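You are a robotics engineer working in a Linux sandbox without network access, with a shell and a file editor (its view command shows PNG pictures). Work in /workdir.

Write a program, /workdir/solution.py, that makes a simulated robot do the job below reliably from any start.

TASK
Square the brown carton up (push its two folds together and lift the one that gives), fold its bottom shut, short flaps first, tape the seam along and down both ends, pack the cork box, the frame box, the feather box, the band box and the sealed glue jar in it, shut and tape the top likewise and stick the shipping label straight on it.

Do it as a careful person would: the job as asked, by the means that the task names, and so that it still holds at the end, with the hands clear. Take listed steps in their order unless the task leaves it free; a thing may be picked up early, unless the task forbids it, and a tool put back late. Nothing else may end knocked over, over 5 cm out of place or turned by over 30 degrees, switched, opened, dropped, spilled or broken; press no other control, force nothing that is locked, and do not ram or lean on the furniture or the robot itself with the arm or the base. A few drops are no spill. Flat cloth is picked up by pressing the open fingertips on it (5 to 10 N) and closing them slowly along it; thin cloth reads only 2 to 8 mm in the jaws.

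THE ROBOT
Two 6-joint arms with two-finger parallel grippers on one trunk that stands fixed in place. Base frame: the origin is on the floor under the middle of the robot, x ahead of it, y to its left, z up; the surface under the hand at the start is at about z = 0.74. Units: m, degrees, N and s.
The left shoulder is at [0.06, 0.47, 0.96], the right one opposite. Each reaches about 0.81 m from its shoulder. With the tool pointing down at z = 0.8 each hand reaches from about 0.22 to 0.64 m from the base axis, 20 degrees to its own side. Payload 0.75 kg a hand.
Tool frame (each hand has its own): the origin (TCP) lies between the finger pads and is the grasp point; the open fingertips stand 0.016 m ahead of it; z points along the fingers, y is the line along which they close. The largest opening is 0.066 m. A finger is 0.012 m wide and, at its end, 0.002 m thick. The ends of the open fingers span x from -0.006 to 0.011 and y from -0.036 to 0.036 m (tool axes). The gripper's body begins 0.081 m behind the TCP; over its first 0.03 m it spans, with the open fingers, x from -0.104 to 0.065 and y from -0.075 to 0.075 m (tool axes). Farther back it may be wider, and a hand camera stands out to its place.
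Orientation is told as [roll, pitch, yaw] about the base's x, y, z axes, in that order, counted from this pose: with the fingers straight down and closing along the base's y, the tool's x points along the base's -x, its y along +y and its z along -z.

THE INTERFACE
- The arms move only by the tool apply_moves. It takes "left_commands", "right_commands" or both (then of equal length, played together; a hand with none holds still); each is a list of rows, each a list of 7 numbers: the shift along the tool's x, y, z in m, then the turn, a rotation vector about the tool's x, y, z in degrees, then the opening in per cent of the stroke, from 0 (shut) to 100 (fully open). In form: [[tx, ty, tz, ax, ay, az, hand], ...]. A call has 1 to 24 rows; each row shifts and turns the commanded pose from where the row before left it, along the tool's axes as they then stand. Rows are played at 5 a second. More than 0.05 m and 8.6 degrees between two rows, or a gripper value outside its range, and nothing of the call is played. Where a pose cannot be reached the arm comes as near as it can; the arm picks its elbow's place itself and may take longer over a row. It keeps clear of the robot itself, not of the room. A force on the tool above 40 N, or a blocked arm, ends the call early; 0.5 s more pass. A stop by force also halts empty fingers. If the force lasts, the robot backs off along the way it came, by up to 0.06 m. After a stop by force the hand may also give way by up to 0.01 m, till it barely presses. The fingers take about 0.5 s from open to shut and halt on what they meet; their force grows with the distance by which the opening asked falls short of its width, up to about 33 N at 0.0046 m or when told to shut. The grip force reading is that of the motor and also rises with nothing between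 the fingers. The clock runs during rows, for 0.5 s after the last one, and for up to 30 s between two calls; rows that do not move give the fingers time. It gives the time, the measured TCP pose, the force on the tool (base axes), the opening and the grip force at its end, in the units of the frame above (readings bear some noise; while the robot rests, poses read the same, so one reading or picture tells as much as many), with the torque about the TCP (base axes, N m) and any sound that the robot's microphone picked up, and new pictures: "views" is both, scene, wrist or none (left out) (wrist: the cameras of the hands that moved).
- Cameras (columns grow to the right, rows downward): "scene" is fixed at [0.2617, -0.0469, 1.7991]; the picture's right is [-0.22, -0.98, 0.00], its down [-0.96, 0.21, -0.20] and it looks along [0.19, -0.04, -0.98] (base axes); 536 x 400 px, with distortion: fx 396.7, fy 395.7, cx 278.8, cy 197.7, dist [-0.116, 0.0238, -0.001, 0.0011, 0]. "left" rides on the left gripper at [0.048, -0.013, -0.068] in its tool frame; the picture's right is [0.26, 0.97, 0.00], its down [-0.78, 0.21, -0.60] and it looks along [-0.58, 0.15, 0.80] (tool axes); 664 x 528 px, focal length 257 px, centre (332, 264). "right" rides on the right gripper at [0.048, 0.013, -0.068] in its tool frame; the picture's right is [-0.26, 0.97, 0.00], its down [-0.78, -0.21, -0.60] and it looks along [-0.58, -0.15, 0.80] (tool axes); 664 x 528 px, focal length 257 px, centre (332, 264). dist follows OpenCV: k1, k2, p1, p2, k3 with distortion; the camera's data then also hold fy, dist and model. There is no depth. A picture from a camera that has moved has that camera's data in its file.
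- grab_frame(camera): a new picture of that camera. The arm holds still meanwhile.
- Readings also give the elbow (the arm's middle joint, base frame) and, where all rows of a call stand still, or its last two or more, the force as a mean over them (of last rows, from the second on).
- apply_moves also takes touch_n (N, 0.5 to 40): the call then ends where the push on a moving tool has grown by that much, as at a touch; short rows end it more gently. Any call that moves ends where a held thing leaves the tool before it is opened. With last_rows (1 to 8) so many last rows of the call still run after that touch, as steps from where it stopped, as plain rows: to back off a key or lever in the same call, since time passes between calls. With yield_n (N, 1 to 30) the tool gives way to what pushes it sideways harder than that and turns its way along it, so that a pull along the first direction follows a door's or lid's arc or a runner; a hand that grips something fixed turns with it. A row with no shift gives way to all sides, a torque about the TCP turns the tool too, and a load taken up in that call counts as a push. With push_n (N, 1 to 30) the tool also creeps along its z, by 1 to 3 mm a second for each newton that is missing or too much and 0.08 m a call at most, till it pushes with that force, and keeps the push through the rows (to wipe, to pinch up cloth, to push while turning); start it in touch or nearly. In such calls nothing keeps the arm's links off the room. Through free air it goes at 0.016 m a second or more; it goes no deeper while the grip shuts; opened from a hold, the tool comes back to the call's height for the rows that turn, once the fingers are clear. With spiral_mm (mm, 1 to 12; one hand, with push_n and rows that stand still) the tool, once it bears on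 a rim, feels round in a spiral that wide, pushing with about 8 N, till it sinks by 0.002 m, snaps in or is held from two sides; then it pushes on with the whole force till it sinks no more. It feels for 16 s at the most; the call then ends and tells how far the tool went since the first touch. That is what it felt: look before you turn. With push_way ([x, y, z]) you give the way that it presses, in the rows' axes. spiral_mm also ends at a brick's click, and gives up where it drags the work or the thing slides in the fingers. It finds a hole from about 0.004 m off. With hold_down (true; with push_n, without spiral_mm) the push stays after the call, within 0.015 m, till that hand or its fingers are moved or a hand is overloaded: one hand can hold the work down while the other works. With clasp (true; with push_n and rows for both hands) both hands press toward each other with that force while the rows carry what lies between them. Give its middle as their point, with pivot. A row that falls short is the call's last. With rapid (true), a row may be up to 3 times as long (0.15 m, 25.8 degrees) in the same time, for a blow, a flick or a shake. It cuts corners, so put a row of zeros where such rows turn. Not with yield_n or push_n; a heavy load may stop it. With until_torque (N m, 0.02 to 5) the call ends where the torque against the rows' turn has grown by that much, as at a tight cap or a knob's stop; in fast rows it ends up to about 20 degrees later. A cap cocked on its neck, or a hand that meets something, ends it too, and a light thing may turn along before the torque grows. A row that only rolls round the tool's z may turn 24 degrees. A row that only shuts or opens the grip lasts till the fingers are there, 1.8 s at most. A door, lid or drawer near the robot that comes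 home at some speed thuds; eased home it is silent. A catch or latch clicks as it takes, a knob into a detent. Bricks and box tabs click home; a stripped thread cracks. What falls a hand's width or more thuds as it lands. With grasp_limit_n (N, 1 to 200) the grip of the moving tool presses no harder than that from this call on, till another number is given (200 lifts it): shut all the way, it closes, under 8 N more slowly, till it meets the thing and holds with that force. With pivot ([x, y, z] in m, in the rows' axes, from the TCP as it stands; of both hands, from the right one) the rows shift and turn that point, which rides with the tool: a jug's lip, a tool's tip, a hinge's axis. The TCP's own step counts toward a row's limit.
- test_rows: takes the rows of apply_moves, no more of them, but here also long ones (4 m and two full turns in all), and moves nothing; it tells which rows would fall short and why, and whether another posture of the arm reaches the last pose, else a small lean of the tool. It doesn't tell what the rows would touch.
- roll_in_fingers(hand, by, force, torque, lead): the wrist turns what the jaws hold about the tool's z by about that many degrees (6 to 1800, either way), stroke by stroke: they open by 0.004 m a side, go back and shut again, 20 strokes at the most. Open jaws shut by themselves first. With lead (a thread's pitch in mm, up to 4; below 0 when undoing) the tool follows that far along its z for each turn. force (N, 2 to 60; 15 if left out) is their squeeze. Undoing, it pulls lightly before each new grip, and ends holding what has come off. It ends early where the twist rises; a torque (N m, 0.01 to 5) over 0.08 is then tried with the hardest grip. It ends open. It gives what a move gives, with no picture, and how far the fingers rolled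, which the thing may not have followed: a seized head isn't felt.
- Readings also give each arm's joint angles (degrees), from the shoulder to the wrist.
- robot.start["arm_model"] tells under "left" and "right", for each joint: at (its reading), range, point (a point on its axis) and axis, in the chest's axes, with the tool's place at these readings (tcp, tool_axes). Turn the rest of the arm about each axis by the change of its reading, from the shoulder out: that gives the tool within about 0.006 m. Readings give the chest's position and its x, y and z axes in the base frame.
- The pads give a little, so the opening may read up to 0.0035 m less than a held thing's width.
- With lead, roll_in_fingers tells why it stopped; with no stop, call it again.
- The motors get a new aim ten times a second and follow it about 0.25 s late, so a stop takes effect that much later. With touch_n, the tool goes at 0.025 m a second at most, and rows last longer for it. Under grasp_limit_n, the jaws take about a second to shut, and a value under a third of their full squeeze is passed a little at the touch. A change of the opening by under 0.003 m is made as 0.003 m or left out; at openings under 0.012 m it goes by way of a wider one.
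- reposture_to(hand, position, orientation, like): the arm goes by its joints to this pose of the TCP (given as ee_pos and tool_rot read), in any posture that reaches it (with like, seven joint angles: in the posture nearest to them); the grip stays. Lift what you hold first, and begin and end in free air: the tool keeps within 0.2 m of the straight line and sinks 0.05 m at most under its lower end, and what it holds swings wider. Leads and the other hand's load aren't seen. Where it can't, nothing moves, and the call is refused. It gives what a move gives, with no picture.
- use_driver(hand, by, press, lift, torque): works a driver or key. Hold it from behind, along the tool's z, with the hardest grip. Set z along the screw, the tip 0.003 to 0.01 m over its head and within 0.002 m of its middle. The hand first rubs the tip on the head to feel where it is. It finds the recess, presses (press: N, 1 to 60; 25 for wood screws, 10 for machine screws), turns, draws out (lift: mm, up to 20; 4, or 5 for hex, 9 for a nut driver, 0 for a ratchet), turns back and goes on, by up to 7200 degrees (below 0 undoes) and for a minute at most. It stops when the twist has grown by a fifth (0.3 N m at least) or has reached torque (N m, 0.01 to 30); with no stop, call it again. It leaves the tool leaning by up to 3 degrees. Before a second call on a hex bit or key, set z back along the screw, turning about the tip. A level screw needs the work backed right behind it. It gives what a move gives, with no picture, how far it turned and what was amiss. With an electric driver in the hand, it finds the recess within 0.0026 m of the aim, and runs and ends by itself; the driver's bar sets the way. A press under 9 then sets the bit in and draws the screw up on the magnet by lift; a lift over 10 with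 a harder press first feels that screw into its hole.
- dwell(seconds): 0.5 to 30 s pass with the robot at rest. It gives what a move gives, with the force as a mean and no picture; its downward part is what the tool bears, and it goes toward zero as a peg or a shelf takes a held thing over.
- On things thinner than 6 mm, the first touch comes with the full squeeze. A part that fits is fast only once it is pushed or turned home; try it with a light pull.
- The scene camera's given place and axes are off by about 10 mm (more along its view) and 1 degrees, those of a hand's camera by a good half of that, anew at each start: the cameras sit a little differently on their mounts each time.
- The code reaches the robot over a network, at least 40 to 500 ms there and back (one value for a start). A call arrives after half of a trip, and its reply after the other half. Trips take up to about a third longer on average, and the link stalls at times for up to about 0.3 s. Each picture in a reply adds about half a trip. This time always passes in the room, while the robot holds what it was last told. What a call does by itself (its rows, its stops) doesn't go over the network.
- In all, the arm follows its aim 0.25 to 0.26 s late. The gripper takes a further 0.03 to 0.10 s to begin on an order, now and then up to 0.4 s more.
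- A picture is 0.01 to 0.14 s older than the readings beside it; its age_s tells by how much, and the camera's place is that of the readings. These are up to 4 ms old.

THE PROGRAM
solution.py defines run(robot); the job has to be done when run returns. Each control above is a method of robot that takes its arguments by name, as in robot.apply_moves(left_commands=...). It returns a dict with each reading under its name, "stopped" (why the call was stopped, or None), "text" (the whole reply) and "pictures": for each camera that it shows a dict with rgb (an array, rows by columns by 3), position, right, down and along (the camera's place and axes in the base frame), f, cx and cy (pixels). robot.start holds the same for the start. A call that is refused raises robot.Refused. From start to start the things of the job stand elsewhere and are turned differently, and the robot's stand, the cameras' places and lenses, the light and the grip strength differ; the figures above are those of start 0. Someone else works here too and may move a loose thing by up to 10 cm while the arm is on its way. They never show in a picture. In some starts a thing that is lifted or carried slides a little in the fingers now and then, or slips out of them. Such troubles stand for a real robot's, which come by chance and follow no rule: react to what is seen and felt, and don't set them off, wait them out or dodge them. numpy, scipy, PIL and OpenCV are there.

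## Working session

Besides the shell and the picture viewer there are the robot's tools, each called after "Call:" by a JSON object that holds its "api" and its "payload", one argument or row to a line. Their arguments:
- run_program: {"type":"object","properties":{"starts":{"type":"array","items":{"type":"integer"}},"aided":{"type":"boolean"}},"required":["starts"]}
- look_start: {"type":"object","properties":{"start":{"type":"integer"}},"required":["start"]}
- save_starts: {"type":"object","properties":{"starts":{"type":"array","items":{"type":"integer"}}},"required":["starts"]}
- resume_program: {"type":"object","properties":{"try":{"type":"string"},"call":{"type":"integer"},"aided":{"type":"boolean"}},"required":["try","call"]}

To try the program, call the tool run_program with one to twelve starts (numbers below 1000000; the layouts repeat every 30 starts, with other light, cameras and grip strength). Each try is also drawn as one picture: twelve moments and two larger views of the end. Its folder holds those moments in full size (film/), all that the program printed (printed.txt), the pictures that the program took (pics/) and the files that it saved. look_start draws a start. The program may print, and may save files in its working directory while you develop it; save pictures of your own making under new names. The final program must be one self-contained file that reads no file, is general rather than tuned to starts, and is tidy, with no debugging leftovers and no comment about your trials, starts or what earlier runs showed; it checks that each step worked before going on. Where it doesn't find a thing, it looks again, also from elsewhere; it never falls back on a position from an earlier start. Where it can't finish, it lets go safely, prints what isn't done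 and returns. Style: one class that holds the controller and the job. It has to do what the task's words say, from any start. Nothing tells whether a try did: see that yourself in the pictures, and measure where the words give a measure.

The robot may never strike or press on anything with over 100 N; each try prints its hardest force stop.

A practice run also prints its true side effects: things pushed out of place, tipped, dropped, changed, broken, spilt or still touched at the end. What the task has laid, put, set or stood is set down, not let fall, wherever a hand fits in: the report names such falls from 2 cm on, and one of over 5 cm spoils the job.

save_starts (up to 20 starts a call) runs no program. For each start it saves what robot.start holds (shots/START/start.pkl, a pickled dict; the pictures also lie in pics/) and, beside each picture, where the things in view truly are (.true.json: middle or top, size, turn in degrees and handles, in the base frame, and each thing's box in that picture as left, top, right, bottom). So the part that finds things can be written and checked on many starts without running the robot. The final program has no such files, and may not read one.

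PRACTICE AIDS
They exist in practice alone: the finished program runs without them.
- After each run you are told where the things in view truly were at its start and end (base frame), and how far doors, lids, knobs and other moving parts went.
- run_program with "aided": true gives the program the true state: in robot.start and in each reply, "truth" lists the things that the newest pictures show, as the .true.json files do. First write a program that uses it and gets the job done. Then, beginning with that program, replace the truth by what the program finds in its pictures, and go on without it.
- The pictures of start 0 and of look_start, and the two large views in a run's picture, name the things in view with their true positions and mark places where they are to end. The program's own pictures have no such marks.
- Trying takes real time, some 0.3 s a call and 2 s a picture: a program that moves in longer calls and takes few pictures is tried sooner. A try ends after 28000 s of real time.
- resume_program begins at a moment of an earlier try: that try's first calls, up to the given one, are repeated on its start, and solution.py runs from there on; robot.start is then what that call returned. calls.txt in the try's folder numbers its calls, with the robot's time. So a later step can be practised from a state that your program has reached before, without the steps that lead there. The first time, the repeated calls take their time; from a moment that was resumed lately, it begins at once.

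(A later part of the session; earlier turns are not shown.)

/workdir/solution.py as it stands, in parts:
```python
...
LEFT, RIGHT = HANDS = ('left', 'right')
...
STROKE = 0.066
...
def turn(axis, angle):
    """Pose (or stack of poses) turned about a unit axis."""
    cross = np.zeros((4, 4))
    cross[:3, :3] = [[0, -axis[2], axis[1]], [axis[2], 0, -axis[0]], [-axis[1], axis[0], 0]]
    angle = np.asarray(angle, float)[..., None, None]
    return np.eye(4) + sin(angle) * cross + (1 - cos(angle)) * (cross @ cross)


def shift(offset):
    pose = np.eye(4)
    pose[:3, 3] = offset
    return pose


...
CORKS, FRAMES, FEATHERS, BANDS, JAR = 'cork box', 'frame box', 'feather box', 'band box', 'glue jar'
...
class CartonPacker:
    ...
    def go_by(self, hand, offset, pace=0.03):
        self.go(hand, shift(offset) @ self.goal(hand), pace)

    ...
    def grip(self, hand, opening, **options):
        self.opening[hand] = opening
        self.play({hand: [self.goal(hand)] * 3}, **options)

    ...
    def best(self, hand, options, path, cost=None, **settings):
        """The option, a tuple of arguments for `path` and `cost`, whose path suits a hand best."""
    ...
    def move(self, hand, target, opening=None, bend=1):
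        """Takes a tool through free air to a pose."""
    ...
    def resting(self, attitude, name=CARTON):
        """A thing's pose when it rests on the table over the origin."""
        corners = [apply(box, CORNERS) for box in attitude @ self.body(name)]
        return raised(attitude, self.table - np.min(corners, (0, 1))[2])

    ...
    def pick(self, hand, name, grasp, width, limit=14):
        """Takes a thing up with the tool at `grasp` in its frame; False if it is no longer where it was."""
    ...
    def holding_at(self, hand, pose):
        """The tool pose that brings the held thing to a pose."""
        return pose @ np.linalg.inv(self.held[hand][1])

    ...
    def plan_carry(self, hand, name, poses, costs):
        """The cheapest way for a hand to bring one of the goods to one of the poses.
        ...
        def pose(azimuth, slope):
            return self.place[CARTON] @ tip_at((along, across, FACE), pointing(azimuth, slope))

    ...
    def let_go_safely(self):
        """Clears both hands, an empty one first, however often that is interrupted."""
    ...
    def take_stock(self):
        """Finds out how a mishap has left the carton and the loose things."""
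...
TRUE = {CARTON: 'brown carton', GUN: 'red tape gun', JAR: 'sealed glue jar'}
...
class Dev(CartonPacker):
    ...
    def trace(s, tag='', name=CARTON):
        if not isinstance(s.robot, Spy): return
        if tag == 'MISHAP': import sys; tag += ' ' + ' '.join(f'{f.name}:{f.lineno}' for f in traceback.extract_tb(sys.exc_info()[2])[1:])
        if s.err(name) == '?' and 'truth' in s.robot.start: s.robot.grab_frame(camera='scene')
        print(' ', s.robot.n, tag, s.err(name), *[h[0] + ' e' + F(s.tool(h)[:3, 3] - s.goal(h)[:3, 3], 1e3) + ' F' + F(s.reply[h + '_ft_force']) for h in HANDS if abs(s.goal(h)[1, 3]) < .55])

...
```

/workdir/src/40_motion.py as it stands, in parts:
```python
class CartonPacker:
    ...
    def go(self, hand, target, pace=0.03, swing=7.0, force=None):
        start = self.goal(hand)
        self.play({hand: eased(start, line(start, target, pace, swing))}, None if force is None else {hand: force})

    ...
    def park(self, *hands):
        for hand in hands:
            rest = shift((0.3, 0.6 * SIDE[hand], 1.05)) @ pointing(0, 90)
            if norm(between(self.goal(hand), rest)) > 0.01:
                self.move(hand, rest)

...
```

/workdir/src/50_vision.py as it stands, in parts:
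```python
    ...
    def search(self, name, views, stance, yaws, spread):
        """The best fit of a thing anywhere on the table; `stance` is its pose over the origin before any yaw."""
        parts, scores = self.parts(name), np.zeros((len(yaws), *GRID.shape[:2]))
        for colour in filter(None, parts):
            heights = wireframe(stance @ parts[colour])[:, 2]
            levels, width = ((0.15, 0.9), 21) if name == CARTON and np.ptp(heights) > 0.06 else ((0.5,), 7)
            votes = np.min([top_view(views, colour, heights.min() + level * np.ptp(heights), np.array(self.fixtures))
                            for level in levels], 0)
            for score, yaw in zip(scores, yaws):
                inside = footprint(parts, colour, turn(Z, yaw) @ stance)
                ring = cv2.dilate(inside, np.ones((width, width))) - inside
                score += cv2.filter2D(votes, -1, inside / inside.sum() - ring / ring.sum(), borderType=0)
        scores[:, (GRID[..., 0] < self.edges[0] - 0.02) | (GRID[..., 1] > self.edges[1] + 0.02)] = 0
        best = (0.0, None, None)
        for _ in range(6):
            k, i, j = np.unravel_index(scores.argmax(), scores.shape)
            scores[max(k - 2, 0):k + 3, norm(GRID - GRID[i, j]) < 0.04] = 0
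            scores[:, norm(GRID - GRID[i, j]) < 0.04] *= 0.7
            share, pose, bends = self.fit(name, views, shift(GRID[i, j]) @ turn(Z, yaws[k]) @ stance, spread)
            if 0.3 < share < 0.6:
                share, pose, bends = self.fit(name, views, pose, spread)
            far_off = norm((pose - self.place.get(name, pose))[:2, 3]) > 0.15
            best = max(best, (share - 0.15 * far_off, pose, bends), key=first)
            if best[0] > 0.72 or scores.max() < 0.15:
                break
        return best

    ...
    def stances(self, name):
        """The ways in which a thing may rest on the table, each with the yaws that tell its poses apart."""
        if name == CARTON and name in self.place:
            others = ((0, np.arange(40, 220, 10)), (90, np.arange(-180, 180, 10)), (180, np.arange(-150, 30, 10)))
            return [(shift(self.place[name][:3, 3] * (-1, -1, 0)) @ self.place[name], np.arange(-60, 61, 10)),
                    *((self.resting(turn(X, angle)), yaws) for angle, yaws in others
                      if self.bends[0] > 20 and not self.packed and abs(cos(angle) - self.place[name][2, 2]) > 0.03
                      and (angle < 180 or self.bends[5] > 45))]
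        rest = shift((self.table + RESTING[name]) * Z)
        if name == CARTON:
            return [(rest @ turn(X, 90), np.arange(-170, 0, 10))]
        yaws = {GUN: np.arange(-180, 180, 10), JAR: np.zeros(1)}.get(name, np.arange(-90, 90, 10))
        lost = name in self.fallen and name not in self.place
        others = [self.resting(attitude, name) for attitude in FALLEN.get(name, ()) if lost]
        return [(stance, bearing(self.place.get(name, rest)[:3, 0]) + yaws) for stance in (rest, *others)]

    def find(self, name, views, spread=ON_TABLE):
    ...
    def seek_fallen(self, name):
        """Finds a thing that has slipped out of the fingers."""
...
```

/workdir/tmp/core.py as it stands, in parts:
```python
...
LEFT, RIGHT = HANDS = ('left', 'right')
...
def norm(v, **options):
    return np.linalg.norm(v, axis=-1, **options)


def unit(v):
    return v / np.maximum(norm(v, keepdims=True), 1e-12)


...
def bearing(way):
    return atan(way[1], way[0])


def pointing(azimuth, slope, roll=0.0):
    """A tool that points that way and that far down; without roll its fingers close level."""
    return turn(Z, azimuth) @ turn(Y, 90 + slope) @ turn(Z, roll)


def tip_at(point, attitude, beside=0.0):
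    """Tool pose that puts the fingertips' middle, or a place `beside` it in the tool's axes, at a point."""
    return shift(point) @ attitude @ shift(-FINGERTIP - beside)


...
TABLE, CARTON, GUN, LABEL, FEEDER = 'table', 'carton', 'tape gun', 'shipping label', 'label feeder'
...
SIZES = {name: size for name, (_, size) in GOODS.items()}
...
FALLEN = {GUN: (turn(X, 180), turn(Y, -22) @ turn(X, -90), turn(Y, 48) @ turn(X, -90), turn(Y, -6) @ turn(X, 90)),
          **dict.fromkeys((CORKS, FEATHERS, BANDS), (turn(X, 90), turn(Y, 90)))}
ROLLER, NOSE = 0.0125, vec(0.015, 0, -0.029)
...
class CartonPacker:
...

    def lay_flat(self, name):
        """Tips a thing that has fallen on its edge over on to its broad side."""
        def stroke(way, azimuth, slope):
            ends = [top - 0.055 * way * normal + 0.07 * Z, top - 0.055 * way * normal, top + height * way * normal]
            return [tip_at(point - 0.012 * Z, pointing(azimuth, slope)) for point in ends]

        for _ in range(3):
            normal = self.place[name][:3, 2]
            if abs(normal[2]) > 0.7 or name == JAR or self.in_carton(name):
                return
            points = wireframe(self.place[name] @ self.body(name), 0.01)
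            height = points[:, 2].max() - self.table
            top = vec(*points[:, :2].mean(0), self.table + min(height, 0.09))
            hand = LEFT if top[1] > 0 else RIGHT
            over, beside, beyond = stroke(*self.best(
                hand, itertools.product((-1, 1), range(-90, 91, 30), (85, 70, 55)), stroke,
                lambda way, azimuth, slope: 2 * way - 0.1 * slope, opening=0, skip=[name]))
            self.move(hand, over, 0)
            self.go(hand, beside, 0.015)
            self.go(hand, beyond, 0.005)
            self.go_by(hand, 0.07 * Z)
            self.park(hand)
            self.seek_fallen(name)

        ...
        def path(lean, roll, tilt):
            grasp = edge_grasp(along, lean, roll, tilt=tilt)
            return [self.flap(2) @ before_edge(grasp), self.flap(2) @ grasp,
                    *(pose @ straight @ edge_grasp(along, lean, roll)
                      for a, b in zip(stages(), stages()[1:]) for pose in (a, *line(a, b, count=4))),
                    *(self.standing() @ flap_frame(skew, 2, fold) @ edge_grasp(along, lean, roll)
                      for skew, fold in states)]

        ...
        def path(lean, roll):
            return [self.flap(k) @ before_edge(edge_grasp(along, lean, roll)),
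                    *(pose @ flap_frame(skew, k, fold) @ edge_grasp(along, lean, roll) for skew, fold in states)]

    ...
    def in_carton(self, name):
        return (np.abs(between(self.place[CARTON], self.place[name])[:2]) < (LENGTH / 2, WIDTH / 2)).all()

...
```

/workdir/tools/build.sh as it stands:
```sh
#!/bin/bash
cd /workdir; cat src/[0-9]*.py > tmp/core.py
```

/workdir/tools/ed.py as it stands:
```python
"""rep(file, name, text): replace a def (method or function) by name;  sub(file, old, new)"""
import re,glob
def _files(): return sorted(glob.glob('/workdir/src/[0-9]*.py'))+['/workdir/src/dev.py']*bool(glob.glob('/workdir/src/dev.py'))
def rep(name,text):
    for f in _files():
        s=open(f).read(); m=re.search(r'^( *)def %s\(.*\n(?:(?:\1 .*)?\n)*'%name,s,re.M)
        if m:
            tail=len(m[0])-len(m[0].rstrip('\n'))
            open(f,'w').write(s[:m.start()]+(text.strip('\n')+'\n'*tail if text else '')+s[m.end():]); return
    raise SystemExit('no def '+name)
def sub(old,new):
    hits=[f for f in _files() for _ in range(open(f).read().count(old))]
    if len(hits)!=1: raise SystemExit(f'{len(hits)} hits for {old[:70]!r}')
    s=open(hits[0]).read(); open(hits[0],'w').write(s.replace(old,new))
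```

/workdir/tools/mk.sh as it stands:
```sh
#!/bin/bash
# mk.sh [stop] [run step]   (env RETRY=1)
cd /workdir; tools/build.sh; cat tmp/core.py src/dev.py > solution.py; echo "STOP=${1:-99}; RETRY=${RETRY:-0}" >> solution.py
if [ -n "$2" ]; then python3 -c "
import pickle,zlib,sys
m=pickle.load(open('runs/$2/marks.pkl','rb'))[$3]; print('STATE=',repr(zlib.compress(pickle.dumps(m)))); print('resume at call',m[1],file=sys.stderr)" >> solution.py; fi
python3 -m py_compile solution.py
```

Call:
{"api": "resume_program", "payload": {
  "try": "100_start22",
  "call": 245,
  "aided": true
}}

```text
start 22: the program ran to its end; ended at 1528 s after 301 calls; force stops 0; side effects: none; picture: runs/108_start22/film.png
truly, at the start (base frame, m): brown carton middle [0.412, -0.225, 0.742], turned -104.0 degrees; cork box middle [0.347, -0.028, 0.753], turned 77.0 degrees; brown carton inside top [0.369, -0.214, 0.819], turned -104.0 degrees; frame box middle [0.468, 0.086, 0.76], turned -100.0 degrees; feather box middle [0.347, 0.232, 0.755], turned -134.0 degrees; band box middle [0.367, 0.101, 0.754], turned -156.0 degrees; sealed glue jar middle [0.478, 0.188, 0.759], turned -149.0 degrees; shipping label middle [0.579, 0.059, 0.815], turned -117.0 degrees; brown carton left bottom flap middle [0.337, -0.175, 0.748], turned to 0.0 degrees (shut 90.0, open 0.0); brown carton front bottom flap middle [0.326, -0.203, 0.742], turned to -0.0 degrees (shut 90.0, open 0.0); brown carton left wall middle [0.42, -0.195, 0.748], turned to 2.0 degrees (shut 90.0, open 0.0); brown carton back bottom flap middle [0.29, -0.348, 0.751], turned to 0.0 degrees (shut 90.0, open 0.0); brown carton back wall middle [0.376, -0.37, 0.751], turned to 178.0 degrees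 (shut 90.0, open 0.0); brown carton left top flap middle [0.502, -0.216, 0.748], turned to 0.0 degrees (shut 90.0, open 0.0); brown carton front top flap middle [0.499, -0.246, 0.742], turned to -0.0 degrees (shut 90.0, open 0.0); brown carton back top flap middle [0.462, -0.392, 0.751], turned to 0.0 degrees (shut 90.0, open 0.0)
truly, at the end (base frame, m): brown carton middle [0.44, -0.072, 0.866], turned 143.0 degrees; cork box middle [0.47, 0.28, 0.753], turned 0.0 degrees; brown carton inside top [0.394, -0.133, 0.911], turned 143.0 degrees; frame box middle [0.468, 0.086, 0.76], turned -100.0 degrees; feather box middle [0.347, 0.232, 0.755], turned -134.0 degrees; band box middle [0.367, 0.101, 0.754], turned -156.0 degrees; sealed glue jar middle [0.478, 0.188, 0.759], turned -149.0 degrees; shipping label middle [0.579, 0.059, 0.815], turned -117.0 degrees; brown carton left bottom flap middle [0.448, -0.174, 0.91], turned to 95.0 degrees (shut 90.0, open 0.0); brown carton back bottom flap middle [0.341, -0.2, 0.954], turned to -12.4 degrees (shut 90.0, open 0.0); brown carton right bottom flap middle [0.338, -0.091, 0.912], turned to 91.8 degrees (shut 90.0, open 0.0); brown carton left wall middle [0.478, -0.198, 0.866], turned to 89.2 degrees (shut 90.0, open 0.0); brown carton right wall middle [0.308, -0.068, 0.866], turned to 89.2 degrees (shut 90.0, open 0.0); brown carton front bottom flap middle [0.445, -0.065, 0.954], turned to -12.5 degrees (shut 90.0, open 0.0); brown carton back wall middle [0.346, -0.193, 0.866], turned to 90.8 degrees (shut 90.0, open 0.0); brown carton left top flap middle [0.477, -0.197, 0.782], turned to 1.2 degrees (shut 90.0, open 0.0)
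truly, parts that move: brown carton left bottom flap turns from 90 (shut) to 0 (open) degrees: 0 at the start, 0 to 95.6 on the way, 95 at the end; brown carton front bottom flap turns from 90 (shut) to 0 (open) degrees: -0 at the start, -12.6 to -0 on the way, -12.5 at the end; brown carton left wall turns from 90 (shut) to 0 (open) degrees: 2 at the start, 2 to 89.9 on the way, 89.2 at the end; brown carton back bottom flap turns from 90 (shut) to 0 (open) degrees: 0 at the start, -13.2 to 0 on the way, -12.4 at the end; brown carton back wall turns from 90 (shut) to 0 (open) degrees: 178 at the start, 90.1 to 178 on the way, 90.8 at the end; brown carton left top flap turns from 90 (shut) to 0 (open) degrees: 0 at the start, 0 to 1.2 on the way, 1.2 at the end; brown carton front top flap turns from 90 (shut) to 0 (open) degrees: -0 at the start, -0 to 0.6 on the way, 0.6 at the end; brown carton back top flap turns from 90 (shut) to 0 (open) degrees: 0 at the start, 0 to 1.1 on the way, 0.9 at the end
```

```bash
cd /workdir && cat runs/108_start22/printed.txt | grep -v " see " | cut -c1-170 | head -70
```

```text
DROP 0 268 {'centre': [0.486, -0.404, 0.767], 'yaw': 118.0, 'tilt': 176, 'foot_top_z': [0.727, 0.808]}
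  291 found [ 0.062  0.03  -0.998] err -1,2,-0/1 tilt176 l e0,2,1 F-0,7,-3 r e-1,-0,1 F-9,-0,-2
  311 hang err -3,9,13/36 tilt83 l e0,2,1 F0,6,-1 r e-0,2,-4 F2,1,-8
  NOTE 331 heard: thud
DROP 1 339 {'centre': [0.517, -0.447, 0.767], 'yaw': 111.0, 'tilt': 176, 'foot_top_z': [0.727, 0.808]}
  363 found [ 0.059 -0.026 -0.998] err -1,2,3/1 tilt176 l e0,-0,1 F-1,8,-2 r e3,1,0 F-10,0,-3
  373 hang err -1,7,14/45 tilt84 l e0,-0,1 F-1,7,-4 r e3,1,-5 F1,-1,-8
  NOTE 393 heard: thud
DROP 2 401 {'centre': [0.546, -0.417, 0.767], 'yaw': 132.0, 'tilt': 176, 'foot_top_z': [0.727, 0.808]}
  426 found [ 0.059  0.045 -0.997] ? l e-0,-1,1 F1,6,-1 r e3,2,0 F-6,-3,-2
  437 hang err -3,8,17/40 tilt83 l e-0,-1,1 F0,5,-1 r e-2,3,-5 F9,0,-3
  NOTE 472 heard: thud
DROP 3 479 {}
  505 found [-0.006 -0.007  1.   ] ? l e-1,1,1 F-0,7,-2 r e4,2,-1 F-7,-1,-3
X the right hand has no room to work
  530 grip 0.77 [  0.  -3. -31.  -0.  10.  -1.] err 4,-0,-0/-1 tilt10
DROP 4 539 {'centre': [0.485, -0.613, 0.769], 'yaw': 12.0, 'tilt': 0, 'foot_top_z': [0.74, 0.798]}
  546 found [0. 0. 1.] ? l e-2,1,3 F1,4,-0 r e3,2,1 F-9,0,-2
ALL DONE 546
END 01:20:32 cpu 111 pics 94 MB 177 gripN 33.8
                                                                                                                                                                          
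```

```bash
cd /workdir && cat src/76_pack.py; cat > tmp/e1.py <<'E'
def main(P):
    for k,(name,ax) in enumerate([(BANDS,Y),(FEATHERS,Y),(CORKS,X),(JAR,Y),(FRAMES,X)]):
        try:
            poses=np.array([P.place[name]]); _,taking,grasp,width,pose=P.plan_carry(LEFT,name,poses,np.zeros(1))
            P.pick(LEFT,name,taking,width); P.held[LEFT]=name,np.linalg.inv(grasp)
            def at(yaw,a): return [P.holding_at(LEFT,shift((*pose[:2,3],0.025))@P.resting(turn(Z,yaw)@turn(ax,a),name))]
            h=P.best(LEFT,itertools.product(range(0,360,20),(-85,-75,-65,65,75,85)),at,lambda y,a:-.2*abs(a))
            P.move(LEFT,at(*h)[0]); P.grip(LEFT,STROKE); P.go_by(LEFT,.08*Z) if P.held.pop(LEFT) else 0; P.grip(LEFT,0); P.held[LEFT]=name,np.linalg.inv(grasp)
        except RuntimeError as e: print('X',e)
        P.let_go_safely(); P.robot.grab_frame(camera='scene'); print('DROP',name,P.robot.n,{a:b for a,b in P.robot.T.get(TRUE.get(name,name),{}).items() if a in('centre','yaw','tilt','foot_top_z')})
        try: P.take_stock(); P.trace('found %s'%P.place[name][2,:3],name); P.fallen.pop(name,None)
        except RuntimeError as e: print('Y',e); P.place.setdefault(name,pose); P.fallen.pop(name,None); P.let_go_safely()
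E
tools/mk.sh 99 100_start22 4; cat tmp/e1.py >> solution.py
```

```text
    # ------------------------------------------------------------------ turning over and packing

    def clasping(self, pose, slopes=(0, 0), gap=0.0):
        """Both hands at the carton's ends; only fingertips that meet them about level have any hold."""
        return {hand: pose @ tip_at((-side * (END + gap), 0.038, -0.025),
                                    axes(side * X, side * vec(0, -1, -0.3)) @ turn(Y, slope))
                for (hand, side), slope in zip(SIDE.items(), slopes)}

    def clasp(self, way, slopes, push):
        """Both hands clasp the upturned carton by its ends and lead it through poses."""
        def carry(poses, force):
            self.play(self.clasping(np.array(poses), slopes),
                      {hand: side * force * poses[-1][:3, 0] for hand, side in SIDE.items()})

        for hand, pose in self.clasping(self.place[CARTON], slopes, 0.03).items():
            self.move(hand, pose, 0.053, -SIDE[hand])
        if self.see(CARTON) > 0.015:
            return
        start = self.place[CARTON]
        self.go_both(self.clasping(start, slopes, 0.012))
        self.trim(*HANDS)
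        self.go_both(self.clasping(start, slopes), 0.003)
        carry([start] * 5, push)
        carry(line(raised(start, 0.006), way[0], 0.006, 2), push)
        self.trace('clasp')
        carry(way, push)
        carry([way[-1]] * 5, 0)
        self.place[CARTON] = way[-1]
        self.go_both(self.clasping(way[-1], slopes, 0.03), 0.006)
        self.see(CARTON)

    def tipped(self, spot, angle, lift=0.0):
        return raised(spot @ self.resting(turn(X, 180 - angle)), lift)

    def plan_tipping(self):
        """A spot where the hands can tip the carton clear of the gun and the feeder, and the room that they take."""
        plans = []
        for x, y, yaw in itertools.product((0.03, 0.01, -0.01), np.arange(-0.06, 0.07, 0.02), (0, -8, 8)):
            spot = shift((*(WORK_SPOT + (x, y)), 0)) @ turn(Z, yaw - 72)
            holds = [self.clasping(self.tipped(spot, angle), gap=gap)
                     for angle, gap in itertools.product((0, 45, 90), (0, 0.03))]
            margin = min(self.choose(hand, [[hold[hand] for hold in holds]], 0, 0.053, (CARTON, *HANDS, *GOODS),
                                     -side, 10)[1] for hand, side in SIDE.items())
            room = [box for hold in holds for pose in hold.values() for box in self.hand_room(pose, 0.053)]
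            room += [*self.work_room(), *self.tipped(spot, 90) @ self.body(CARTON)]
            cost = 50 * np.hypot(x - 0.03, y) + 0.2 * abs(yaw) + 3 * len(self.in_the_way(room))
            plans.append((cost - margin, spot, room))
        return min(plans, key=first)[1:]

    def tip_over(self):
        """Lays the upturned carton on its side, after turning it to where the hands can grip its ends squarely."""
        spot, room = self.plan_tipping()
        if self.in_the_way(room):
            self.make_room(room)
        if norm(between(self.place[CARTON], self.tipped(spot, 0))[3:]) > 6:
            self.clasp([self.tipped(spot, 0, lift) for lift in (0.006, 0.003, 0)], (10, 30), 16)
        else:
            self.clasp([*(self.tipped(spot, angle, min(0.006 + angle / 1000, 0.015)) for angle in range(0, 91, 3)),
                        *(self.tipped(spot, 90, lift) for lift in (0.011, 0.007, 0.003, 0))], (0, 0), 18)

    def turn_over(self):
        """Turns the carton the right way up in two quarter turns, and spreads its long flaps."""
        if self.bends[1] > 45:
            self.place[CARTON] = self.place[CARTON] @ turn(Y, 180)
            self.bends = np.repeat([180 - self.bends[0], 0, 90], [1, 4, 4])
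        self.park(*HANDS)
        self.review()
        for _ in range(6):
            if self.place[CARTON][2, 2] < -0.5:
                self.tip_over()
        if self.place[CARTON][2, 2] < -0.5:
            raise RuntimeError('the carton does not tip over')
        self.park(LEFT)
        pose, states = raised(self.standing(), 0.015), np.linspace((90, 0), (90, -58), 8)
        grasps = {RIGHT: self.stand_up(0, states), LEFT: self.flap_grasp(LEFT, 0.04, pose, states)}
        self.take_flap(LEFT, grasps[LEFT], HANGING)
        self.spread_flaps(pose, grasps, -58)
        self.set_down(self.standing(PACKING_SPOT, PACKING_YAW), grasps[RIGHT])
        if self.bends[[1, 3]].max() > -22:
            raise RuntimeError('the long flaps do not stay spread')

    def slot(self, name, height=0.0):
        """The pose of one of the goods at a height over its place in the carton; it leans so that the hand fits in."""
        x, y, layer, yaw = SLOTS[name]
        x, y = x * np.interp(height, (0.05, 0.09), (1, 0.3)), y * np.interp(height, (0.05, 0.09), (1, 0.8))
        floor = BOARD / 2 - SHORT_HINGE + layer + SIZES[name][2] / 2
        return self.place[CARTON] @ shift((x, y, floor + height)) @ turn(Y, -170 * x) @ turn(Z, yaw)

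    def packing_grasps(self, name):
        """The grasp with which the right hand gets one of the goods to its place, for each of its like sides."""
        _, y, _, yaw = SLOTS[name]
        azimuth = 90 * np.sign(y) - yaw

        def grasp(slope, depth, beyond):
            return tip_at((SIZES[name][2] / 2 - depth) * Z + beyond * heading(azimuth), pointing(azimuth, slope))

        beyonds = (0.002,) if name == JAR else (0.003, 0.009)
        hold = self.best(RIGHT, itertools.product((76, 72, 68, 64), (0.019, 0.016, 0.013), beyonds),
                         lambda *hold: [self.slot(name, up) @ grasp(*hold) for up in (0, 0.02, 0.05, 0.18)],
                         lambda slope, depth, beyond: 200 * (beyond - 2 * depth), skip=[name], opening=0.06, enough=7)
        return turn(Z, np.arange(0, 360, 20 if name == JAR else 180)) @ grasp(*hold)

    def stow(self, name):
        """Sets the held thing down in the carton."""
        self.move(RIGHT, self.holding_at(RIGHT, self.slot(name, 0.18)))
        self.see(CARTON, ('scene', RIGHT), STANDING)
        self.go(RIGHT, self.holding_at(RIGHT, self.slot(name, 0.17)))
        self.go(RIGHT, self.holding_at(RIGHT, self.slot(name, 0.09)), 0.015)
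        self.check_grip(RIGHT)
        self.trim(RIGHT)
        way = [self.holding_at(RIGHT, self.slot(name, height)) for height in np.linspace(0.09, 0, 19)]
        self.play({RIGHT: way})
        self.trace('down', name)
        if self.lag(RIGHT)[2] < 0.012:
            self.let_go(RIGHT, self.gap(RIGHT) + 0.009)
        self.play({RIGHT: way[::-1]})
        share = self.fit(name, self.look('scene', RIGHT), self.slot(name), INSIDE)[0]
        self.trace('fit %.2f' % share, name)
        self.go_by(RIGHT, 0.1 * Z)
        if self.holds(name) or share < 0.25:
            raise RuntimeError(f'the {name} has not got to its place in the carton')
        self.packed.append(name)

    def in_carton(self, name):
        return (np.abs(between(self.place[CARTON], self.place[name])[:2]) < (LENGTH / 2, WIDTH / 2)).all()

    def pack(self, name):
        """Packs one of the goods; one that the right hand cannot take as it lies is brought nearer first."""
        width = SIZES[name][0 if SLOTS[name][3] == 0 else 1]
        for _ in range(7):
            self.shift_carton(PACKING_SPOT, PACKING_YAW, 0.03)
            self.review()
            grasps = self.packing_grasps(name)
            margins = self.margins(RIGHT, self.place[name] @ grasps, [name, LEFT])
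            if margins.max() >= 3:
                self.park(LEFT)
                if self.pick(RIGHT, name, grasps[margins.argmax()], width):
                    self.held[RIGHT] = name, np.linalg.inv(grasps[0])
                    return self.stow(name)
            elif self.in_carton(name):
                return self.packed.append(name)
            elif not any(self.ferry(name, vec(0.36, 0.02), [], onward) for onward in (grasps, None)):
                break
        raise RuntimeError(f'the {name} cannot be taken to the carton')
resume at call 245
```

Call:
{"api": "resume_program", "payload": {
  "try": "100_start22",
  "call": 245,
  "aided": true
}}

```text
start 22: the program ran to its end; ended at 1498 s after 302 calls; force stops 0; side effects: order bands on the floor; cork box was let fall 3 cm into its place; picture: runs/109_start22/film.png
truly, at the start (base frame, m): brown carton middle [0.412, -0.225, 0.742], turned -104.0 degrees; cork box middle [0.347, -0.028, 0.753], turned 77.0 degrees; brown carton inside top [0.369, -0.214, 0.819], turned -104.0 degrees; frame box middle [0.468, 0.086, 0.76], turned -100.0 degrees; feather box middle [0.347, 0.232, 0.755], turned -134.0 degrees; band box middle [0.367, 0.101, 0.754], turned -156.0 degrees; sealed glue jar middle [0.478, 0.188, 0.759], turned -149.0 degrees; shipping label middle [0.579, 0.059, 0.815], turned -117.0 degrees; brown carton left bottom flap middle [0.337, -0.175, 0.748], turned to 0.0 degrees (shut 90.0, open 0.0); brown carton front bottom flap middle [0.326, -0.203, 0.742], turned to -0.0 degrees (shut 90.0, open 0.0); brown carton left wall middle [0.42, -0.195, 0.748], turned to 2.0 degrees (shut 90.0, open 0.0); brown carton back bottom flap middle [0.29, -0.348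, 0.751], turned to 0.0 degrees (shut 90.0, open 0.0); brown carton back wall middle [0.376, -0.37, 0.751], turned to 178.0 degrees (shut 90.0, open 0.0); brown carton left top flap middle [0.502, -0.216, 0.748], turned to 0.0 degrees (shut 90.0, open 0.0); brown carton front top flap middle [0.499, -0.246, 0.742], turned to -0.0 degrees (shut 90.0, open 0.0); brown carton back top flap middle [0.462, -0.392, 0.751], turned to 0.0 degrees (shut 90.0, open 0.0)
truly, at the end (base frame, m): brown carton middle [0.448, -0.079, 0.866], turned 144.0 degrees; cork box middle [0.479, 0.261, 0.753], turned 3.0 degrees; brown carton inside top [0.403, -0.141, 0.911], turned 144.0 degrees; frame box middle [0.454, 0.123, 0.76], turned -120.0 degrees; feather box middle [0.306, 0.168, 0.755], turned 62.0 degrees; sealed glue jar middle [0.374, 0.182, 0.761], turned 20.0 degrees; shipping label middle [0.579, 0.059, 0.815], turned -117.0 degrees; brown carton left bottom flap middle [0.457, -0.179, 0.91], turned to 95.6 degrees (shut 90.0, open 0.0); brown carton right bottom flap middle [0.344, -0.099, 0.912], turned to 92.5 degrees (shut 90.0, open 0.0); brown carton back bottom flap middle [0.347, -0.206, 0.954], turned to -12.6 degrees (shut 90.0, open 0.0); brown carton right wall middle [0.314, -0.076, 0.866], turned to 87.6 degrees (shut 90.0, open 0.0); brown carton left wall middle [0.486, -0.202, 0.866], turned to 87.6 degrees (shut 90.0, open 0.0); brown carton front bottom flap middle [0.453, -0.072, 0.954], turned to -12.6 degrees (shut 90.0, open 0.0); brown carton back wall middle [0.352, -0.199, 0.866], turned to 92.4 degrees (shut 90.0, open 0.0); brown carton right top flap middle [0.314, -0.075, 0.782], turned to -0.0 degrees (shut 90.0, open 0.0); brown carton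 left top flap middle [0.486, -0.202, 0.782], turned to 0.0 degrees (shut 90.0, open 0.0)
truly, parts that move: brown carton left bottom flap turns from 90 (shut) to 0 (open) degrees: 0 at the start, 0 to 95.6 on the way, 95.6 at the end; brown carton front bottom flap turns from 90 (shut) to 0 (open) degrees: -0 at the start, -12.6 to -0 on the way, -12.6 at the end; brown carton left wall turns from 90 (shut) to 0 (open) degrees: 2 at the start, 2 to 87.6 on the way, 87.6 at the end; brown carton back bottom flap turns from 90 (shut) to 0 (open) degrees: 0 at the start, -12.6 to 0 on the way, -12.6 at the end; brown carton back wall turns from 90 (shut) to 0 (open) degrees: 178 at the start, 92.4 to 178 on the way, 92.4 at the end; brown carton left top flap turns from 90 (shut) to 0 (open) degrees: 0 at the start, 0 to 0 on the way, 0 at the end; brown carton front top flap turns from 90 (shut) to 0 (open) degrees: -0 at the start, -0 to 0.4 on the way, 0.4 at the end; brown carton back top flap turns from 90 (shut) to 0 (open) degrees: 0 at the start, 0 to 0.8 on the way, 0.8 at the end
```

```bash
cd /workdir && cat runs/109_start22/printed.txt | grep -v " see " | cut -c1-170 | head -70
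```

```text
DROP band box 268 {'centre': [0.356, 0.113, 0.77], 'yaw': 142.0, 'tilt': 90, 'foot_top_z': [0.74, 0.8]}
  NOTE 314 heard: thud
  362 found [ 0.08   0.997 -0.006] ? l e-2,-0,-2 F-1,8,-2 r e0,-0,1 F-8,-0,-3
DROP feather box 381 {'centre': [0.339, 0.222, 0.785], 'yaw': 60.0, 'tilt': 90, 'foot_top_z': [0.74, 0.83]}
  430 found [ 0.012 -0.035  0.999] err 0,0,-1/1 tilt180 l e-2,1,-4 F-1,7,-2 r e-2,0,2 F-9,0,-2
DROP cork box 448 {'centre': [0.474, 0.259, 0.753], 'yaw': 3.0, 'tilt': 0, 'foot_top_z': [0.74, 0.767]}
  473 found [-0.037  0.043  0.998] err 0,0,-1/1 l e-1,1,-4 F-1,7,-2 r e-2,1,1 F-9,-0,-2
DROP glue jar 492 {'centre': [0.374, 0.182, 0.761], 'yaw': 20.0, 'tilt': 88, 'foot_top_z': [0.731, 0.792]}
  517 found [-0.123 -0.075  0.99 ] err 82,-964,-2/-0 tilt88 l e-0,2,-2 F-2,7,-2 r e-2,2,1 F-6,0,-1
  533 grip 0.58 [-1. -0. -8. -0. -1. -0.] err -4,-2,16/-0 tilt26 l e-1,3,-2 F-10,5,1
DROP frame box 541 {'centre': [0.454, 0.123, 0.76], 'yaw': -120.0, 'tilt': 0, 'foot_top_z': [0.74, 0.78]}
  547 found [0. 0. 1.] err 2,4,-0/0 l e-1,-0,-2 F-1,7,-1 r e-3,1,1 F-10,-0,-4
ALL DONE 547
END 01:32:38 cpu 53 pics 92 MB 532 gripN 25.0
                                                                                                                                                                          
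```

```bash
cd /workdir && python3 - <<'E'
import sys; sys.path.insert(0,'tools')
from ed import *
sub("""            far_off = norm((pose - self.place.get(name, pose))[:2, 3]) > 0.15
            best = max(best, (share - 0.15 * far_off, pose, bends), key=first)
""","""            strayed = norm((pose - {**self.fallen, **self.place}.get(name, pose))[:2, 3])
            doubt = 0.15 * (strayed > 0.15 and name in self.place) + 0.2 * (strayed > 0.6)
            best = max(best, (share - doubt, pose, bends), key=first)
""")
sub("""          **dict.fromkeys((CORKS, FEATHERS, BANDS), (turn(X, 90), turn(Y, 90)))}""",
"""          JAR: turn(Z, np.array([0, 180])) @ turn(X, 90), FRAMES: (turn(Y, 90),),
          **dict.fromkeys((CORKS, FEATHERS, BANDS), (turn(X, 90), turn(Y, 90)))}""")
sub("""        yaws = {GUN: np.arange(-180, 180, 10), JAR: np.zeros(1)}.get(name, np.arange(-90, 90, 10))
        lost = name in self.fallen and name not in self.place
        others = [self.resting(attitude, name) for attitude in FALLEN.get(name, ()) if lost]
        return [(stance, bearing(self.place.get(name, rest)[:3, 0]) + yaws) for stance in (rest, *others)]
""","""        yaws = bearing(self.place.get(name, rest)[:3, 0]) + np.arange(-90, 270 if name == GUN else 90, 10)
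        lost = name in self.fallen and name not in self.place
        return [(rest, np.zeros(1) if name == JAR else yaws),
                *((self.resting(attitude, name), yaws) for attitude in FALLEN.get(name, ()) if lost)]
""")
rep('lay_flat','''
    def lay_flat(self, name):
        """Tips a box that has fallen on its long edge over; from any other side the fingers can turn it."""
        def stroke(way, azimuth, slope):
            return [tip_at(top + way * ahead * normal + up * Z, pointing(azimuth, slope))
                    for ahead, up in ((-0.045, 0.05), (-0.045, -0.028), (0.035, 0))]

        for _ in range(2):
            if name not in (CORKS, FEATHERS) or abs(self.place[name][2, 1]) < 0.7 or self.in_carton(name):
                return
            normal, top = self.place[name][:3, 2], self.place[name][:3, 3] + SIZES[name][1] / 2 * Z
            hand, inward = LEFT if top[1] > 0 else RIGHT, normal[:2] @ unit((0.5, -0.1) - top[:2])
            over, beside, beyond = stroke(*self.best(
                hand, itertools.product((-1, 1), range(-90, 91, 30), (85, 70, 55)), stroke,
                lambda way, azimuth, slope: -8 * way * inward - 0.1 * slope, opening=0, skip=[name]))
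            self.move(hand, over, 0)
            self.go(hand, beside, 0.015)
            self.go(hand, beyond, 0.005)
            self.go_by(hand, 0.07 * Z)
            self.park(hand)
            self.seek_fallen(name)
''')
E
cat src/40_motion.py
```

```text
class CartonPacker:
    """Drives both arms, keeps track of the things on the table and does the job."""

    def __init__(self, robot):
        self.robot = robot
        self.reply = robot.start
        self.random = np.random.default_rng(0)
        # What the calibration finds.
        self.offset = {hand: np.zeros(6) for hand in HANDS}
        self.base = {hand: np.eye(4) for hand in HANDS}
        self.mount = {camera: np.eye(4) for camera in (*HANDS, 'scene')}
        self.gains = {camera: np.ones(3) / 255 for camera in self.mount}
        # What each arm has been told; for one that is adrift, the pose that its rows count from is only guessed.
        self.sent, self.adrift = {}, set()
        self.guess_commands()
        self.aim = {hand: self.joints(hand) for hand in HANDS}
        self.drift, self.strain, self.bias = ({hand: np.zeros(6) for hand in HANDS} for _ in range(3))
        self.force = {hand: np.zeros(3) for hand in HANDS}
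        self.opening = {hand: STROKE for hand in HANDS}
        self.sounds = []
        # The room.
        self.table = 0.74
        self.edges = vec(0.15, 0.55)
        self.fixtures = [*STAND]
        self.unknown = [block((0.6, 0, 0.8), (0.8, 2, 0.12)), block((0.85, 0, 0.9), (0.34, 2, 0.3))]
        self.place = {}
        self.held = {}
        self.bends = np.r_[2.0, np.zeros(8)]
        self.fallen = {}
        self.packed = []
        self.gun_rest = None
        self.strip_laid = False

    # ------------------------------------------------------------------ readings

    def read_pose(self, hand):
        pose = shift(self.reply[hand + '_ee_pos'])
        pose[:3, :3] = Rotation.from_euler('xyz', self.reply[hand + '_tool_rot'], degrees=True).as_matrix()
        return pose @ turn(Y, 180)

    def joints(self, hand):
        """True joint angles; the pose reading is finer than the joint readings wherever the two agree."""
        coarse = np.delete(np.array(self.reply[hand + '_joint angles'], float), 2)
        fine = inverse(hand, self.read_pose(hand), 1 if coarse[4] > 0 else -1)
        return (fine if np.abs(fine - coarse).max() < 1 else coarse) + self.offset[hand]

    def tool(self, hand):
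        """Where the tool truly is."""
        return self.base[hand] @ forward(hand, self.joints(hand))[0]

    def goal(self, hand):
        """Where the tool is meant to be."""
        return self.base[hand] @ forward(hand, self.aim[hand])[0]

    def lag(self, hand):
        return (self.tool(hand) - self.goal(hand))[:3, 3]

    def posture(self, hand, poses, bend=None):
        return inverse(hand, np.linalg.inv(self.base[hand]) @ poses, bend or np.sign(self.aim[hand][4]))

    def leeway(self, hand, q):
        """How far postures are from the joints' ends and from a straight elbow or wrist, roughly in degrees."""
        read = q - self.offset[hand]
        ends, bent = np.minimum(read - LIMITS[0], LIMITS[1] - read), np.minimum(np.abs(q), np.abs(read))
        rolls = 2 * sin(bent[..., 4]) * np.abs(ends[..., [3, 5]]).min(-1)
        margins = ends.min(-1), rolls, 0.7 * (bent[..., 2] - 21), 1.5 * bent[..., 4] - 7
        return np.nan_to_num(np.min(margins, 0), nan=-99)

    def gap(self, hand):
        return self.reply[hand + '_grip_width']

    # ------------------------------------------------------------------ moving

    def command(self, hand, q, force):
        """The pose to send for the joints to rest at q with a force, despite their give and their friction."""
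        sag, friction = slack(hand, q)
        name, grip = self.held.get(hand, (None, None))
        lever = forward(hand, q)[0][:3, :3] @ (grip[:3, 3] if name == GUN else FINGERTIP)
        wrench = np.r_[force, np.cross(lever, force)]
        if name == GUN:
            wrench += 3 * np.r_[Z, np.cross(0.36 * lever, Z)]
            friction[1] += 0.1
        strain = jacobian(hand, q).T @ wrench / STIFFNESS + self.bias[hand]
        travel = q - self.aim[hand] + strain - self.strain[hand]
        self.aim[hand], self.strain[hand] = q, strain
        self.drift[hand] = np.clip(self.drift[hand] + travel / 0.15, -1, 1)
        return forward(hand, q - self.offset[hand] + friction * self.drift[hand] - sag + strain)[0]

    def guess_commands(self):
        """At the start and after a stop, the robot counts its rows from poses that keep the arms where they are."""
        for hand in HANDS:
            q = self.joints(hand) - self.offset[hand]
            self.sent[hand] = forward(hand, q - slack(hand, q)[0])[0]
        self.adrift = set(HANDS)

    def play(self, paths, forces=None, **options):
        """Leads hands through poses, five a second, with `forces` as their last push or one for each pose."""
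        count = max(map(len, paths.values()))
        postures = {hand: self.posture(hand, np.array([*path] + [path[-1]] * (count - len(path))))
                    for hand, path in paths.items()}
        for hand, q in postures.items():
            jump = np.abs(np.diff([self.aim[hand], *q], axis=0)).max()
            low, high = LIMITS + self.offset[hand]
            if not (((q > low - 3) & (q < high + 3)).all() and jump < 90):
                raise RuntimeError(f'the {hand} arm cannot reach')
        pushes = {hand: (forces or {}).get(hand, self.force[hand]) for hand in paths}
        pushes = {hand: push if push.ndim > 1 else np.linspace(self.force[hand], push, count + 1)[1:]
                  for hand, push in pushes.items()}
        rows = [{hand: self.sent[hand] for hand in paths}]
        for k in range(count):
            swing = max(np.abs(postures[hand][k] - self.aim[hand]).max() for hand in paths)
            last, poses = rows[-1], {hand: self.command(hand, postures[hand][k], pushes[hand][k]) for hand in paths}
            parts = max(int(swing / 13) + 1, *(len(line(last[hand], poses[hand], 0.045, 8)) for hand in paths))
            rows += [dict(zip(paths, row)) for row in zip(*(line(last[h], poses[h], count=parts) for h in paths))]
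        self.force.update({hand: push[-1] for hand, push in pushes.items()})
        self.send(rows[1:], **options)

    def send(self, rows, **options):
        """Sends poses as relative rows, in as many calls as it takes."""
        while rows:
            commands = {hand + '_commands': [] for hand in rows[0]}
            for row in rows[:24]:
                for hand, pose in row.items():
                    step = [*between(self.sent[hand], pose), 100 * min(self.opening[hand] / STROKE, 1)]
                    commands[hand + '_commands'].append([float(value) for value in step])
                    self.sent[hand] = pose
            self.reply = self.robot.apply_moves(**commands, **options)
            self.sounds += re.findall(r'\b(?:rip|snap)\b', self.reply['text'])
            stopped, last = self.reply['stopped'], re.search(r'row (\d+)', self.reply['text'])
            played = min(int(last[1]) if last else 24, len(rows))
            if stopped:
                self.guess_commands()
                if 'held thing' not in stopped or any(map(self.has_lost, HANDS)):
                    self.forget_aims()
                    raise RuntimeError(f'a move ended early ({stopped})')
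                # A flap that slides off the fingers is reported as a thing let go: carry on from there.
                onward = [line(self.sent[hand], pose, count=4) for hand, pose in rows[played - 1].items()]
                rows[played:played] = [dict(zip(rows[0], poses)) for poses in zip(*onward)]
            elif 'out of reach' in self.reply['text']:
                self.sent.update(rows[played - 1])
                self.adrift.update(rows[0])
                self.forget_aims()
                raise RuntimeError('a pose is out of reach')
            rows = rows[played if stopped else 24:]

    def forget_aims(self):
        """Takes the arms as they stand."""
        for hand in HANDS:
            self.aim[hand], self.force[hand] = self.joints(hand), np.zeros(3)
            self.drift[hand], self.strain[hand], self.bias[hand] = np.zeros((3, 6))

    def clamped(self, hand):
        """Whether a hand that is told to shut has something between its fingers."""
        return self.opening[hand] == 0 and self.gap(hand) > 0.0006

    def has_lost(self, hand):
        name = self.held.get(hand, (None,))[0]
        return name is not None and self.gap(hand) < {LABEL: -1, CARTON: 0.0006}.get(name, 0.012)

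    def go(self, hand, target, pace=0.03, swing=7.0, force=None):
        start = self.goal(hand)
        self.play({hand: eased(start, line(start, target, pace, swing))}, None if force is None else {hand: force})

    def go_by(self, hand, offset, pace=0.03):
        self.go(hand, shift(offset) @ self.goal(hand), pace)

    def go_both(self, targets, pace=0.02, swing=6.0, forces=None):
        count = max(len(line(self.goal(hand), pose, pace, swing)) for hand, pose in targets.items())
        self.play({hand: line(self.goal(hand), pose, count=count) for hand, pose in targets.items()}, forces)

    def press(self, hand, force, rows=5):
        self.play({hand: [self.goal(hand)] * rows}, {hand: force})

    def grip(self, hand, opening, **options):
        self.opening[hand] = opening
        self.play({hand: [self.goal(hand)] * 3}, **options)

    def trim(self, *hands):
        """Makes up for what free arms stand off their aims."""
        for hand in hands:
            self.bias[hand] = np.clip(self.bias[hand] + self.aim[hand] - self.joints(hand), -2.5, 2.5)
        self.play({hand: [self.goal(hand)] * 2 for hand in hands})

    def wait(self, seconds):
        self.reply = self.robot.dwell(seconds=seconds)

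    # ------------------------------------------------------------------ keeping clear

    def pose_of(self, name):
        for hand, (held, grip) in self.held.items():
            if held == name:
                return self.tool(hand) @ grip
        return self.place[name]

    def holds(self, name):
        return any(held == name for held, _ in self.held.values())

    def parts(self, name, bends=None):
        """A thing's boxes by their colour, in its own frame."""
        if name == CARTON:
            return {'card': carton_panels(self.bends if bends is None else bends)}
        return (HELD_SHAPES if self.holds(name) else SHAPES)[name]

    def body(self, name):
        return np.concatenate(list(self.parts(name).values()))

    def obstacles(self, skip=()):
        """The boxes of all that stands in the room, the carton's last."""
        names = sorted((name for name in self.place if name not in (*skip, *self.packed)), key=CARTON.__eq__)
        return np.concatenate([self.fixtures + self.unknown, *(self.pose_of(name) @ self.body(name) for name in names)])

    def carried(self, hand, opening=None):
        """Spheres round a hand and what it holds, in the tool's frame."""
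        spheres = hand_spheres(self.opening[hand] if opening is None else opening)
        if hand in self.held:
            name, grip = self.held[hand]
            points = wireframe(grip @ self.body(name))
            spheres = np.vstack([spheres, np.c_[points, np.full(len(points), 0.002)]])
        return spheres

    def gauge(self, hand, opening=None, skip=(), working=False):
        """A function that gives, for postures, the room to each obstacle, the table, the other arm and the shoulder.

        The fingers of a working hand may touch the table and the carton.
        """
        other = OTHER[hand]
        skip = [*skip, *(name for name, _ in self.held.values())]
        boxes, carried = self.obstacles(skip), self.carried(hand, opening)
        touchable = slice(len(self.obstacles([*skip, CARTON])), -2)
        (others,), other_radii = arm_spheres(other, self.aim[other][None], self.carried(other))

        def room(q):
            centres, radii = arm_spheres(hand, q, carried)
            squares = (centres ** 2).sum(-1)[..., None] + (others ** 2).sum(-1) - 2 * centres @ others.T
            apart = (np.sqrt(np.abs(squares)) - other_radii).min(-1) + (1 if other in skip else -0.008)
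            above = centres[..., 2] - self.table + (TABLE in skip)
            own = norm((centres - shoulder(hand))[..., :2]) - 0.11 + (np.arange(len(radii)) >= len(carried))
            own = np.minimum(own, distance(arm_spheres(hand, q - self.offset[hand], carried)[0], STAND)[..., 0])
            gaps = np.dstack([distance(centres, boxes), above, apart, own]) - radii[:, None]
            gaps[:, :FINGER_SPHERES, touchable] += working
            return gaps.min(1)
        return room

    def margins(self, hand, poses, skip):
        """The margin (degrees or millimetres) with which an open hand can come down on each of many poses."""
        q = self.posture(hand, np.array([raised(poses, height) for height in np.linspace(0, 0.07, 4)]), 1)
        margins, room = np.minimum(self.leeway(hand, q).min(0), 20), self.gauge(hand, STROKE, skip, working=True)
        for k in zip(*np.nonzero(margins > 0)):
            margins[k] = min(margins[k], 1000 * room(q[(slice(None), *k)]).min())
        return margins

    def choose(self, hand, paths, costs=0.0, opening=None, skip=(), bend=1, enough=14):
        """Index and margin (degrees or millimetres) of the path that is easiest to reach and keeps clearest."""
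        q = self.posture(hand, np.array(paths), bend)
        jumps = np.abs(np.diff(q, axis=1, prepend=q[:, :1])).max((1, 2))
        margins = np.where(jumps > 150, -99, np.minimum(self.leeway(hand, q).min(1), enough))
        room, checked = self.gauge(hand, opening, skip, working=True), margins <= -99
        while True:
            k = np.argmax(np.minimum(margins, 10 * margins - 45) - costs)
            if checked[k]:
                return k, margins[k]
            margins[k], checked[k] = min(margins[k], 1000 * room(q[k]).min()), True

    def best(self, hand, options, path, cost=None, **settings):
        """The option, a tuple of arguments for `path` and `cost`, whose path suits a hand best."""
        options = list(options)
        costs = np.array([cost(*option) if cost else 0 for option in options])
        k, margin = self.choose(hand, [path(*option) for option in options], costs, **settings)
        if margin < -4:
            raise RuntimeError(f'the {hand} hand has no room to work')
        return options[k]

    def route(self, hand, end):
        """Postures through which the arm gets to `end` with room to spare."""
        start, room = self.aim[hand], self.gauge(hand)
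        ends = np.array([start, end])
        tight, tools = room(ends), forward(hand, ends)[0][:, :3, 3]

        def free(a, b):
            q = np.linspace(a, b, int(np.abs((b - a) * (1, 1, 1, 0.4, 0.5, 0.4)).max() / 2) + 2)
            away = norm(forward(hand, q)[0][:, None, :3, 3] - tools)
            need = np.minimum((tight - 0.003 + 0.12 * np.maximum(away[..., None] - 0.03, 0)).min(1), 0.03)
            return all((room(q[k::4]) > need[k::4]).all() for k in range(min(4, len(q))))

        if free(start, end):
            return [end]
        trees = [[[start]], [[end]]]
        for k in range(500):
            spread = vec(12, 10, 12, 15, 15, 20) * (0.5 + k / 100)
            via = start + (end - start) * self.random.choice([0, 0.5, 1]) + self.random.normal(size=6) * spread
            via[1] -= spread[1]
            if self.leeway(hand, via) < 4 or via[4] * start[4] < 0 or room(via[None]).min() < min(0.02, tight.min()):
                continue
            links = [next((branch + [via] for branch in tree[:1] + tree[:0:-1][:3] if free(branch[-1], via)), None)
                     for tree in trees]
            if all(links):
                return links[0][1:] + links[1][-2::-1]
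            for tree, link in zip(trees, links):
                if link:
                    tree.append(link)
        raise RuntimeError(f'the {hand} arm finds no free way')

    def reposture(self, hand, q):
        """Sends an arm to a posture by its joints; its rows then count from there."""
        pose = self.command(hand, q, 0 * Z)
        angles = Rotation.from_matrix((pose @ turn(Y, 180))[:3, :3]).as_euler('xyz', degrees=True)
        self.reply = self.robot.reposture_to(hand=hand, position=pose[:3, 3].tolist(), orientation=angles.tolist(),
                                             like=np.insert(q, 2, 0).tolist())
        self.sent[hand] = pose
        self.adrift.discard(hand)

    def travel(self, hand, end):
        """Takes an arm through free air to a posture."""
        self.bias[hand] = np.zeros(6)
        if end[4] * self.aim[hand][4] < 0:
            aloft = vec(10, -20, 95, 0, -25 * np.sign(end[4]), 0)
            self.travel(hand, aloft)
            self.reposture(hand, aloft * (1, 1, 1, 1, -1, 1))
        path, start = [], self.aim[hand]
        pace = 0.025 if hand in self.held else 0.038
        for stop in self.route(hand, end):
            poses = forward(hand, np.linspace(start, stop, 11))[0]
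            steps = np.array([between(a, b) for a, b in zip(poses, poses[1:])]) * 10
            count = max(norm(steps[:, :3]).max() / pace, norm(steps[:, 3:]).max() / 7, np.abs(stop - start).max() / 12)
            poses = self.base[hand] @ forward(hand, np.linspace(start, stop, int(count) + 2))[0]
            path, start = path + eased(poses[0], poses[1:]), stop
        self.play({hand: path})
        if hand in self.adrift:
            self.reposture(hand, end)

    def move(self, hand, target, opening=None, bend=1):
        """Takes a tool through free air to a pose."""
        end = self.posture(hand, target, bend)
        if self.leeway(hand, end) < -3:
            raise RuntimeError(f'the {hand} arm cannot reach')
        if opening is not None:
            self.opening[hand] = opening
        self.travel(hand, end)

    def park(self, *hands):
        for hand in hands:
            rest = shift((0.3, 0.6 * SIDE[hand], 1.05)) @ pointing(0, 90)
            if norm(between(self.goal(hand), rest)) > 0.01:
                self.move(hand, rest)

    def withdraw(self, hand):
        """Draws a hand away from whatever it is close to, along the clearest way."""
        if self.force[hand].any():
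            self.press(hand, 0 * Z)
        room = self.gauge(hand)
        for _ in range(4):
            if room(self.aim[hand][None]).min() > 0.015:
                return
            tool, options = self.goal(hand), []
            slants = [unit(heading(azimuth) + rise * Z) for azimuth in range(0, 360, 30) for rise in (0.1, 1)]
            for way in (Z, -tool[:3, 2], *slants):
                path = line(tool, shift(0.05 * way) @ tool, 0.008)
                q = self.posture(hand, np.array(path))
                if self.leeway(hand, q).min() > min(self.leeway(hand, self.aim[hand]), 3) - 1:
                    options.append((np.minimum(room(q).min(1), 0.02).mean() + 0.006 * way[2], path))
            if options:
                self.play({hand: max(options, key=first)[1]})

    def stand_back(self, *hands):
        for hand in hands:
            self.withdraw(hand)
        self.park(*hands)
```

```bash
cd /workdir && RETRY=1 tools/mk.sh; cat tools/sum.sh
```

```text
#!/bin/bash
# sum.sh [max lines per run] : mishaps of the last run call
cd /workdir; n=$(ls runs | tail -1 | cut -d_ -f1); for d in runs/${N:-$n}_*; do echo "== ${d#runs/} steps $(grep ^STEP $d/printed.txt | sed 's/STEP \([0-9]*\).* call \([0-9]*\).*/\1:\2/' | tr '\n' ' ') $(grep -c '^ALL DONE' $d/printed.txt | sed 's/1/DONE/;s/0/FAILED/')"; sed 's/ *$//' $d/printed.txt | grep -E "^Mishap|MISHAP|^ERR|^While" | sed 's/ play:[0-9]*//;s/ send:[0-9]*//;s/; the commanded pose is now the measured one//' | head -${1:-6} | cut -c1-${2:-210}; done
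```

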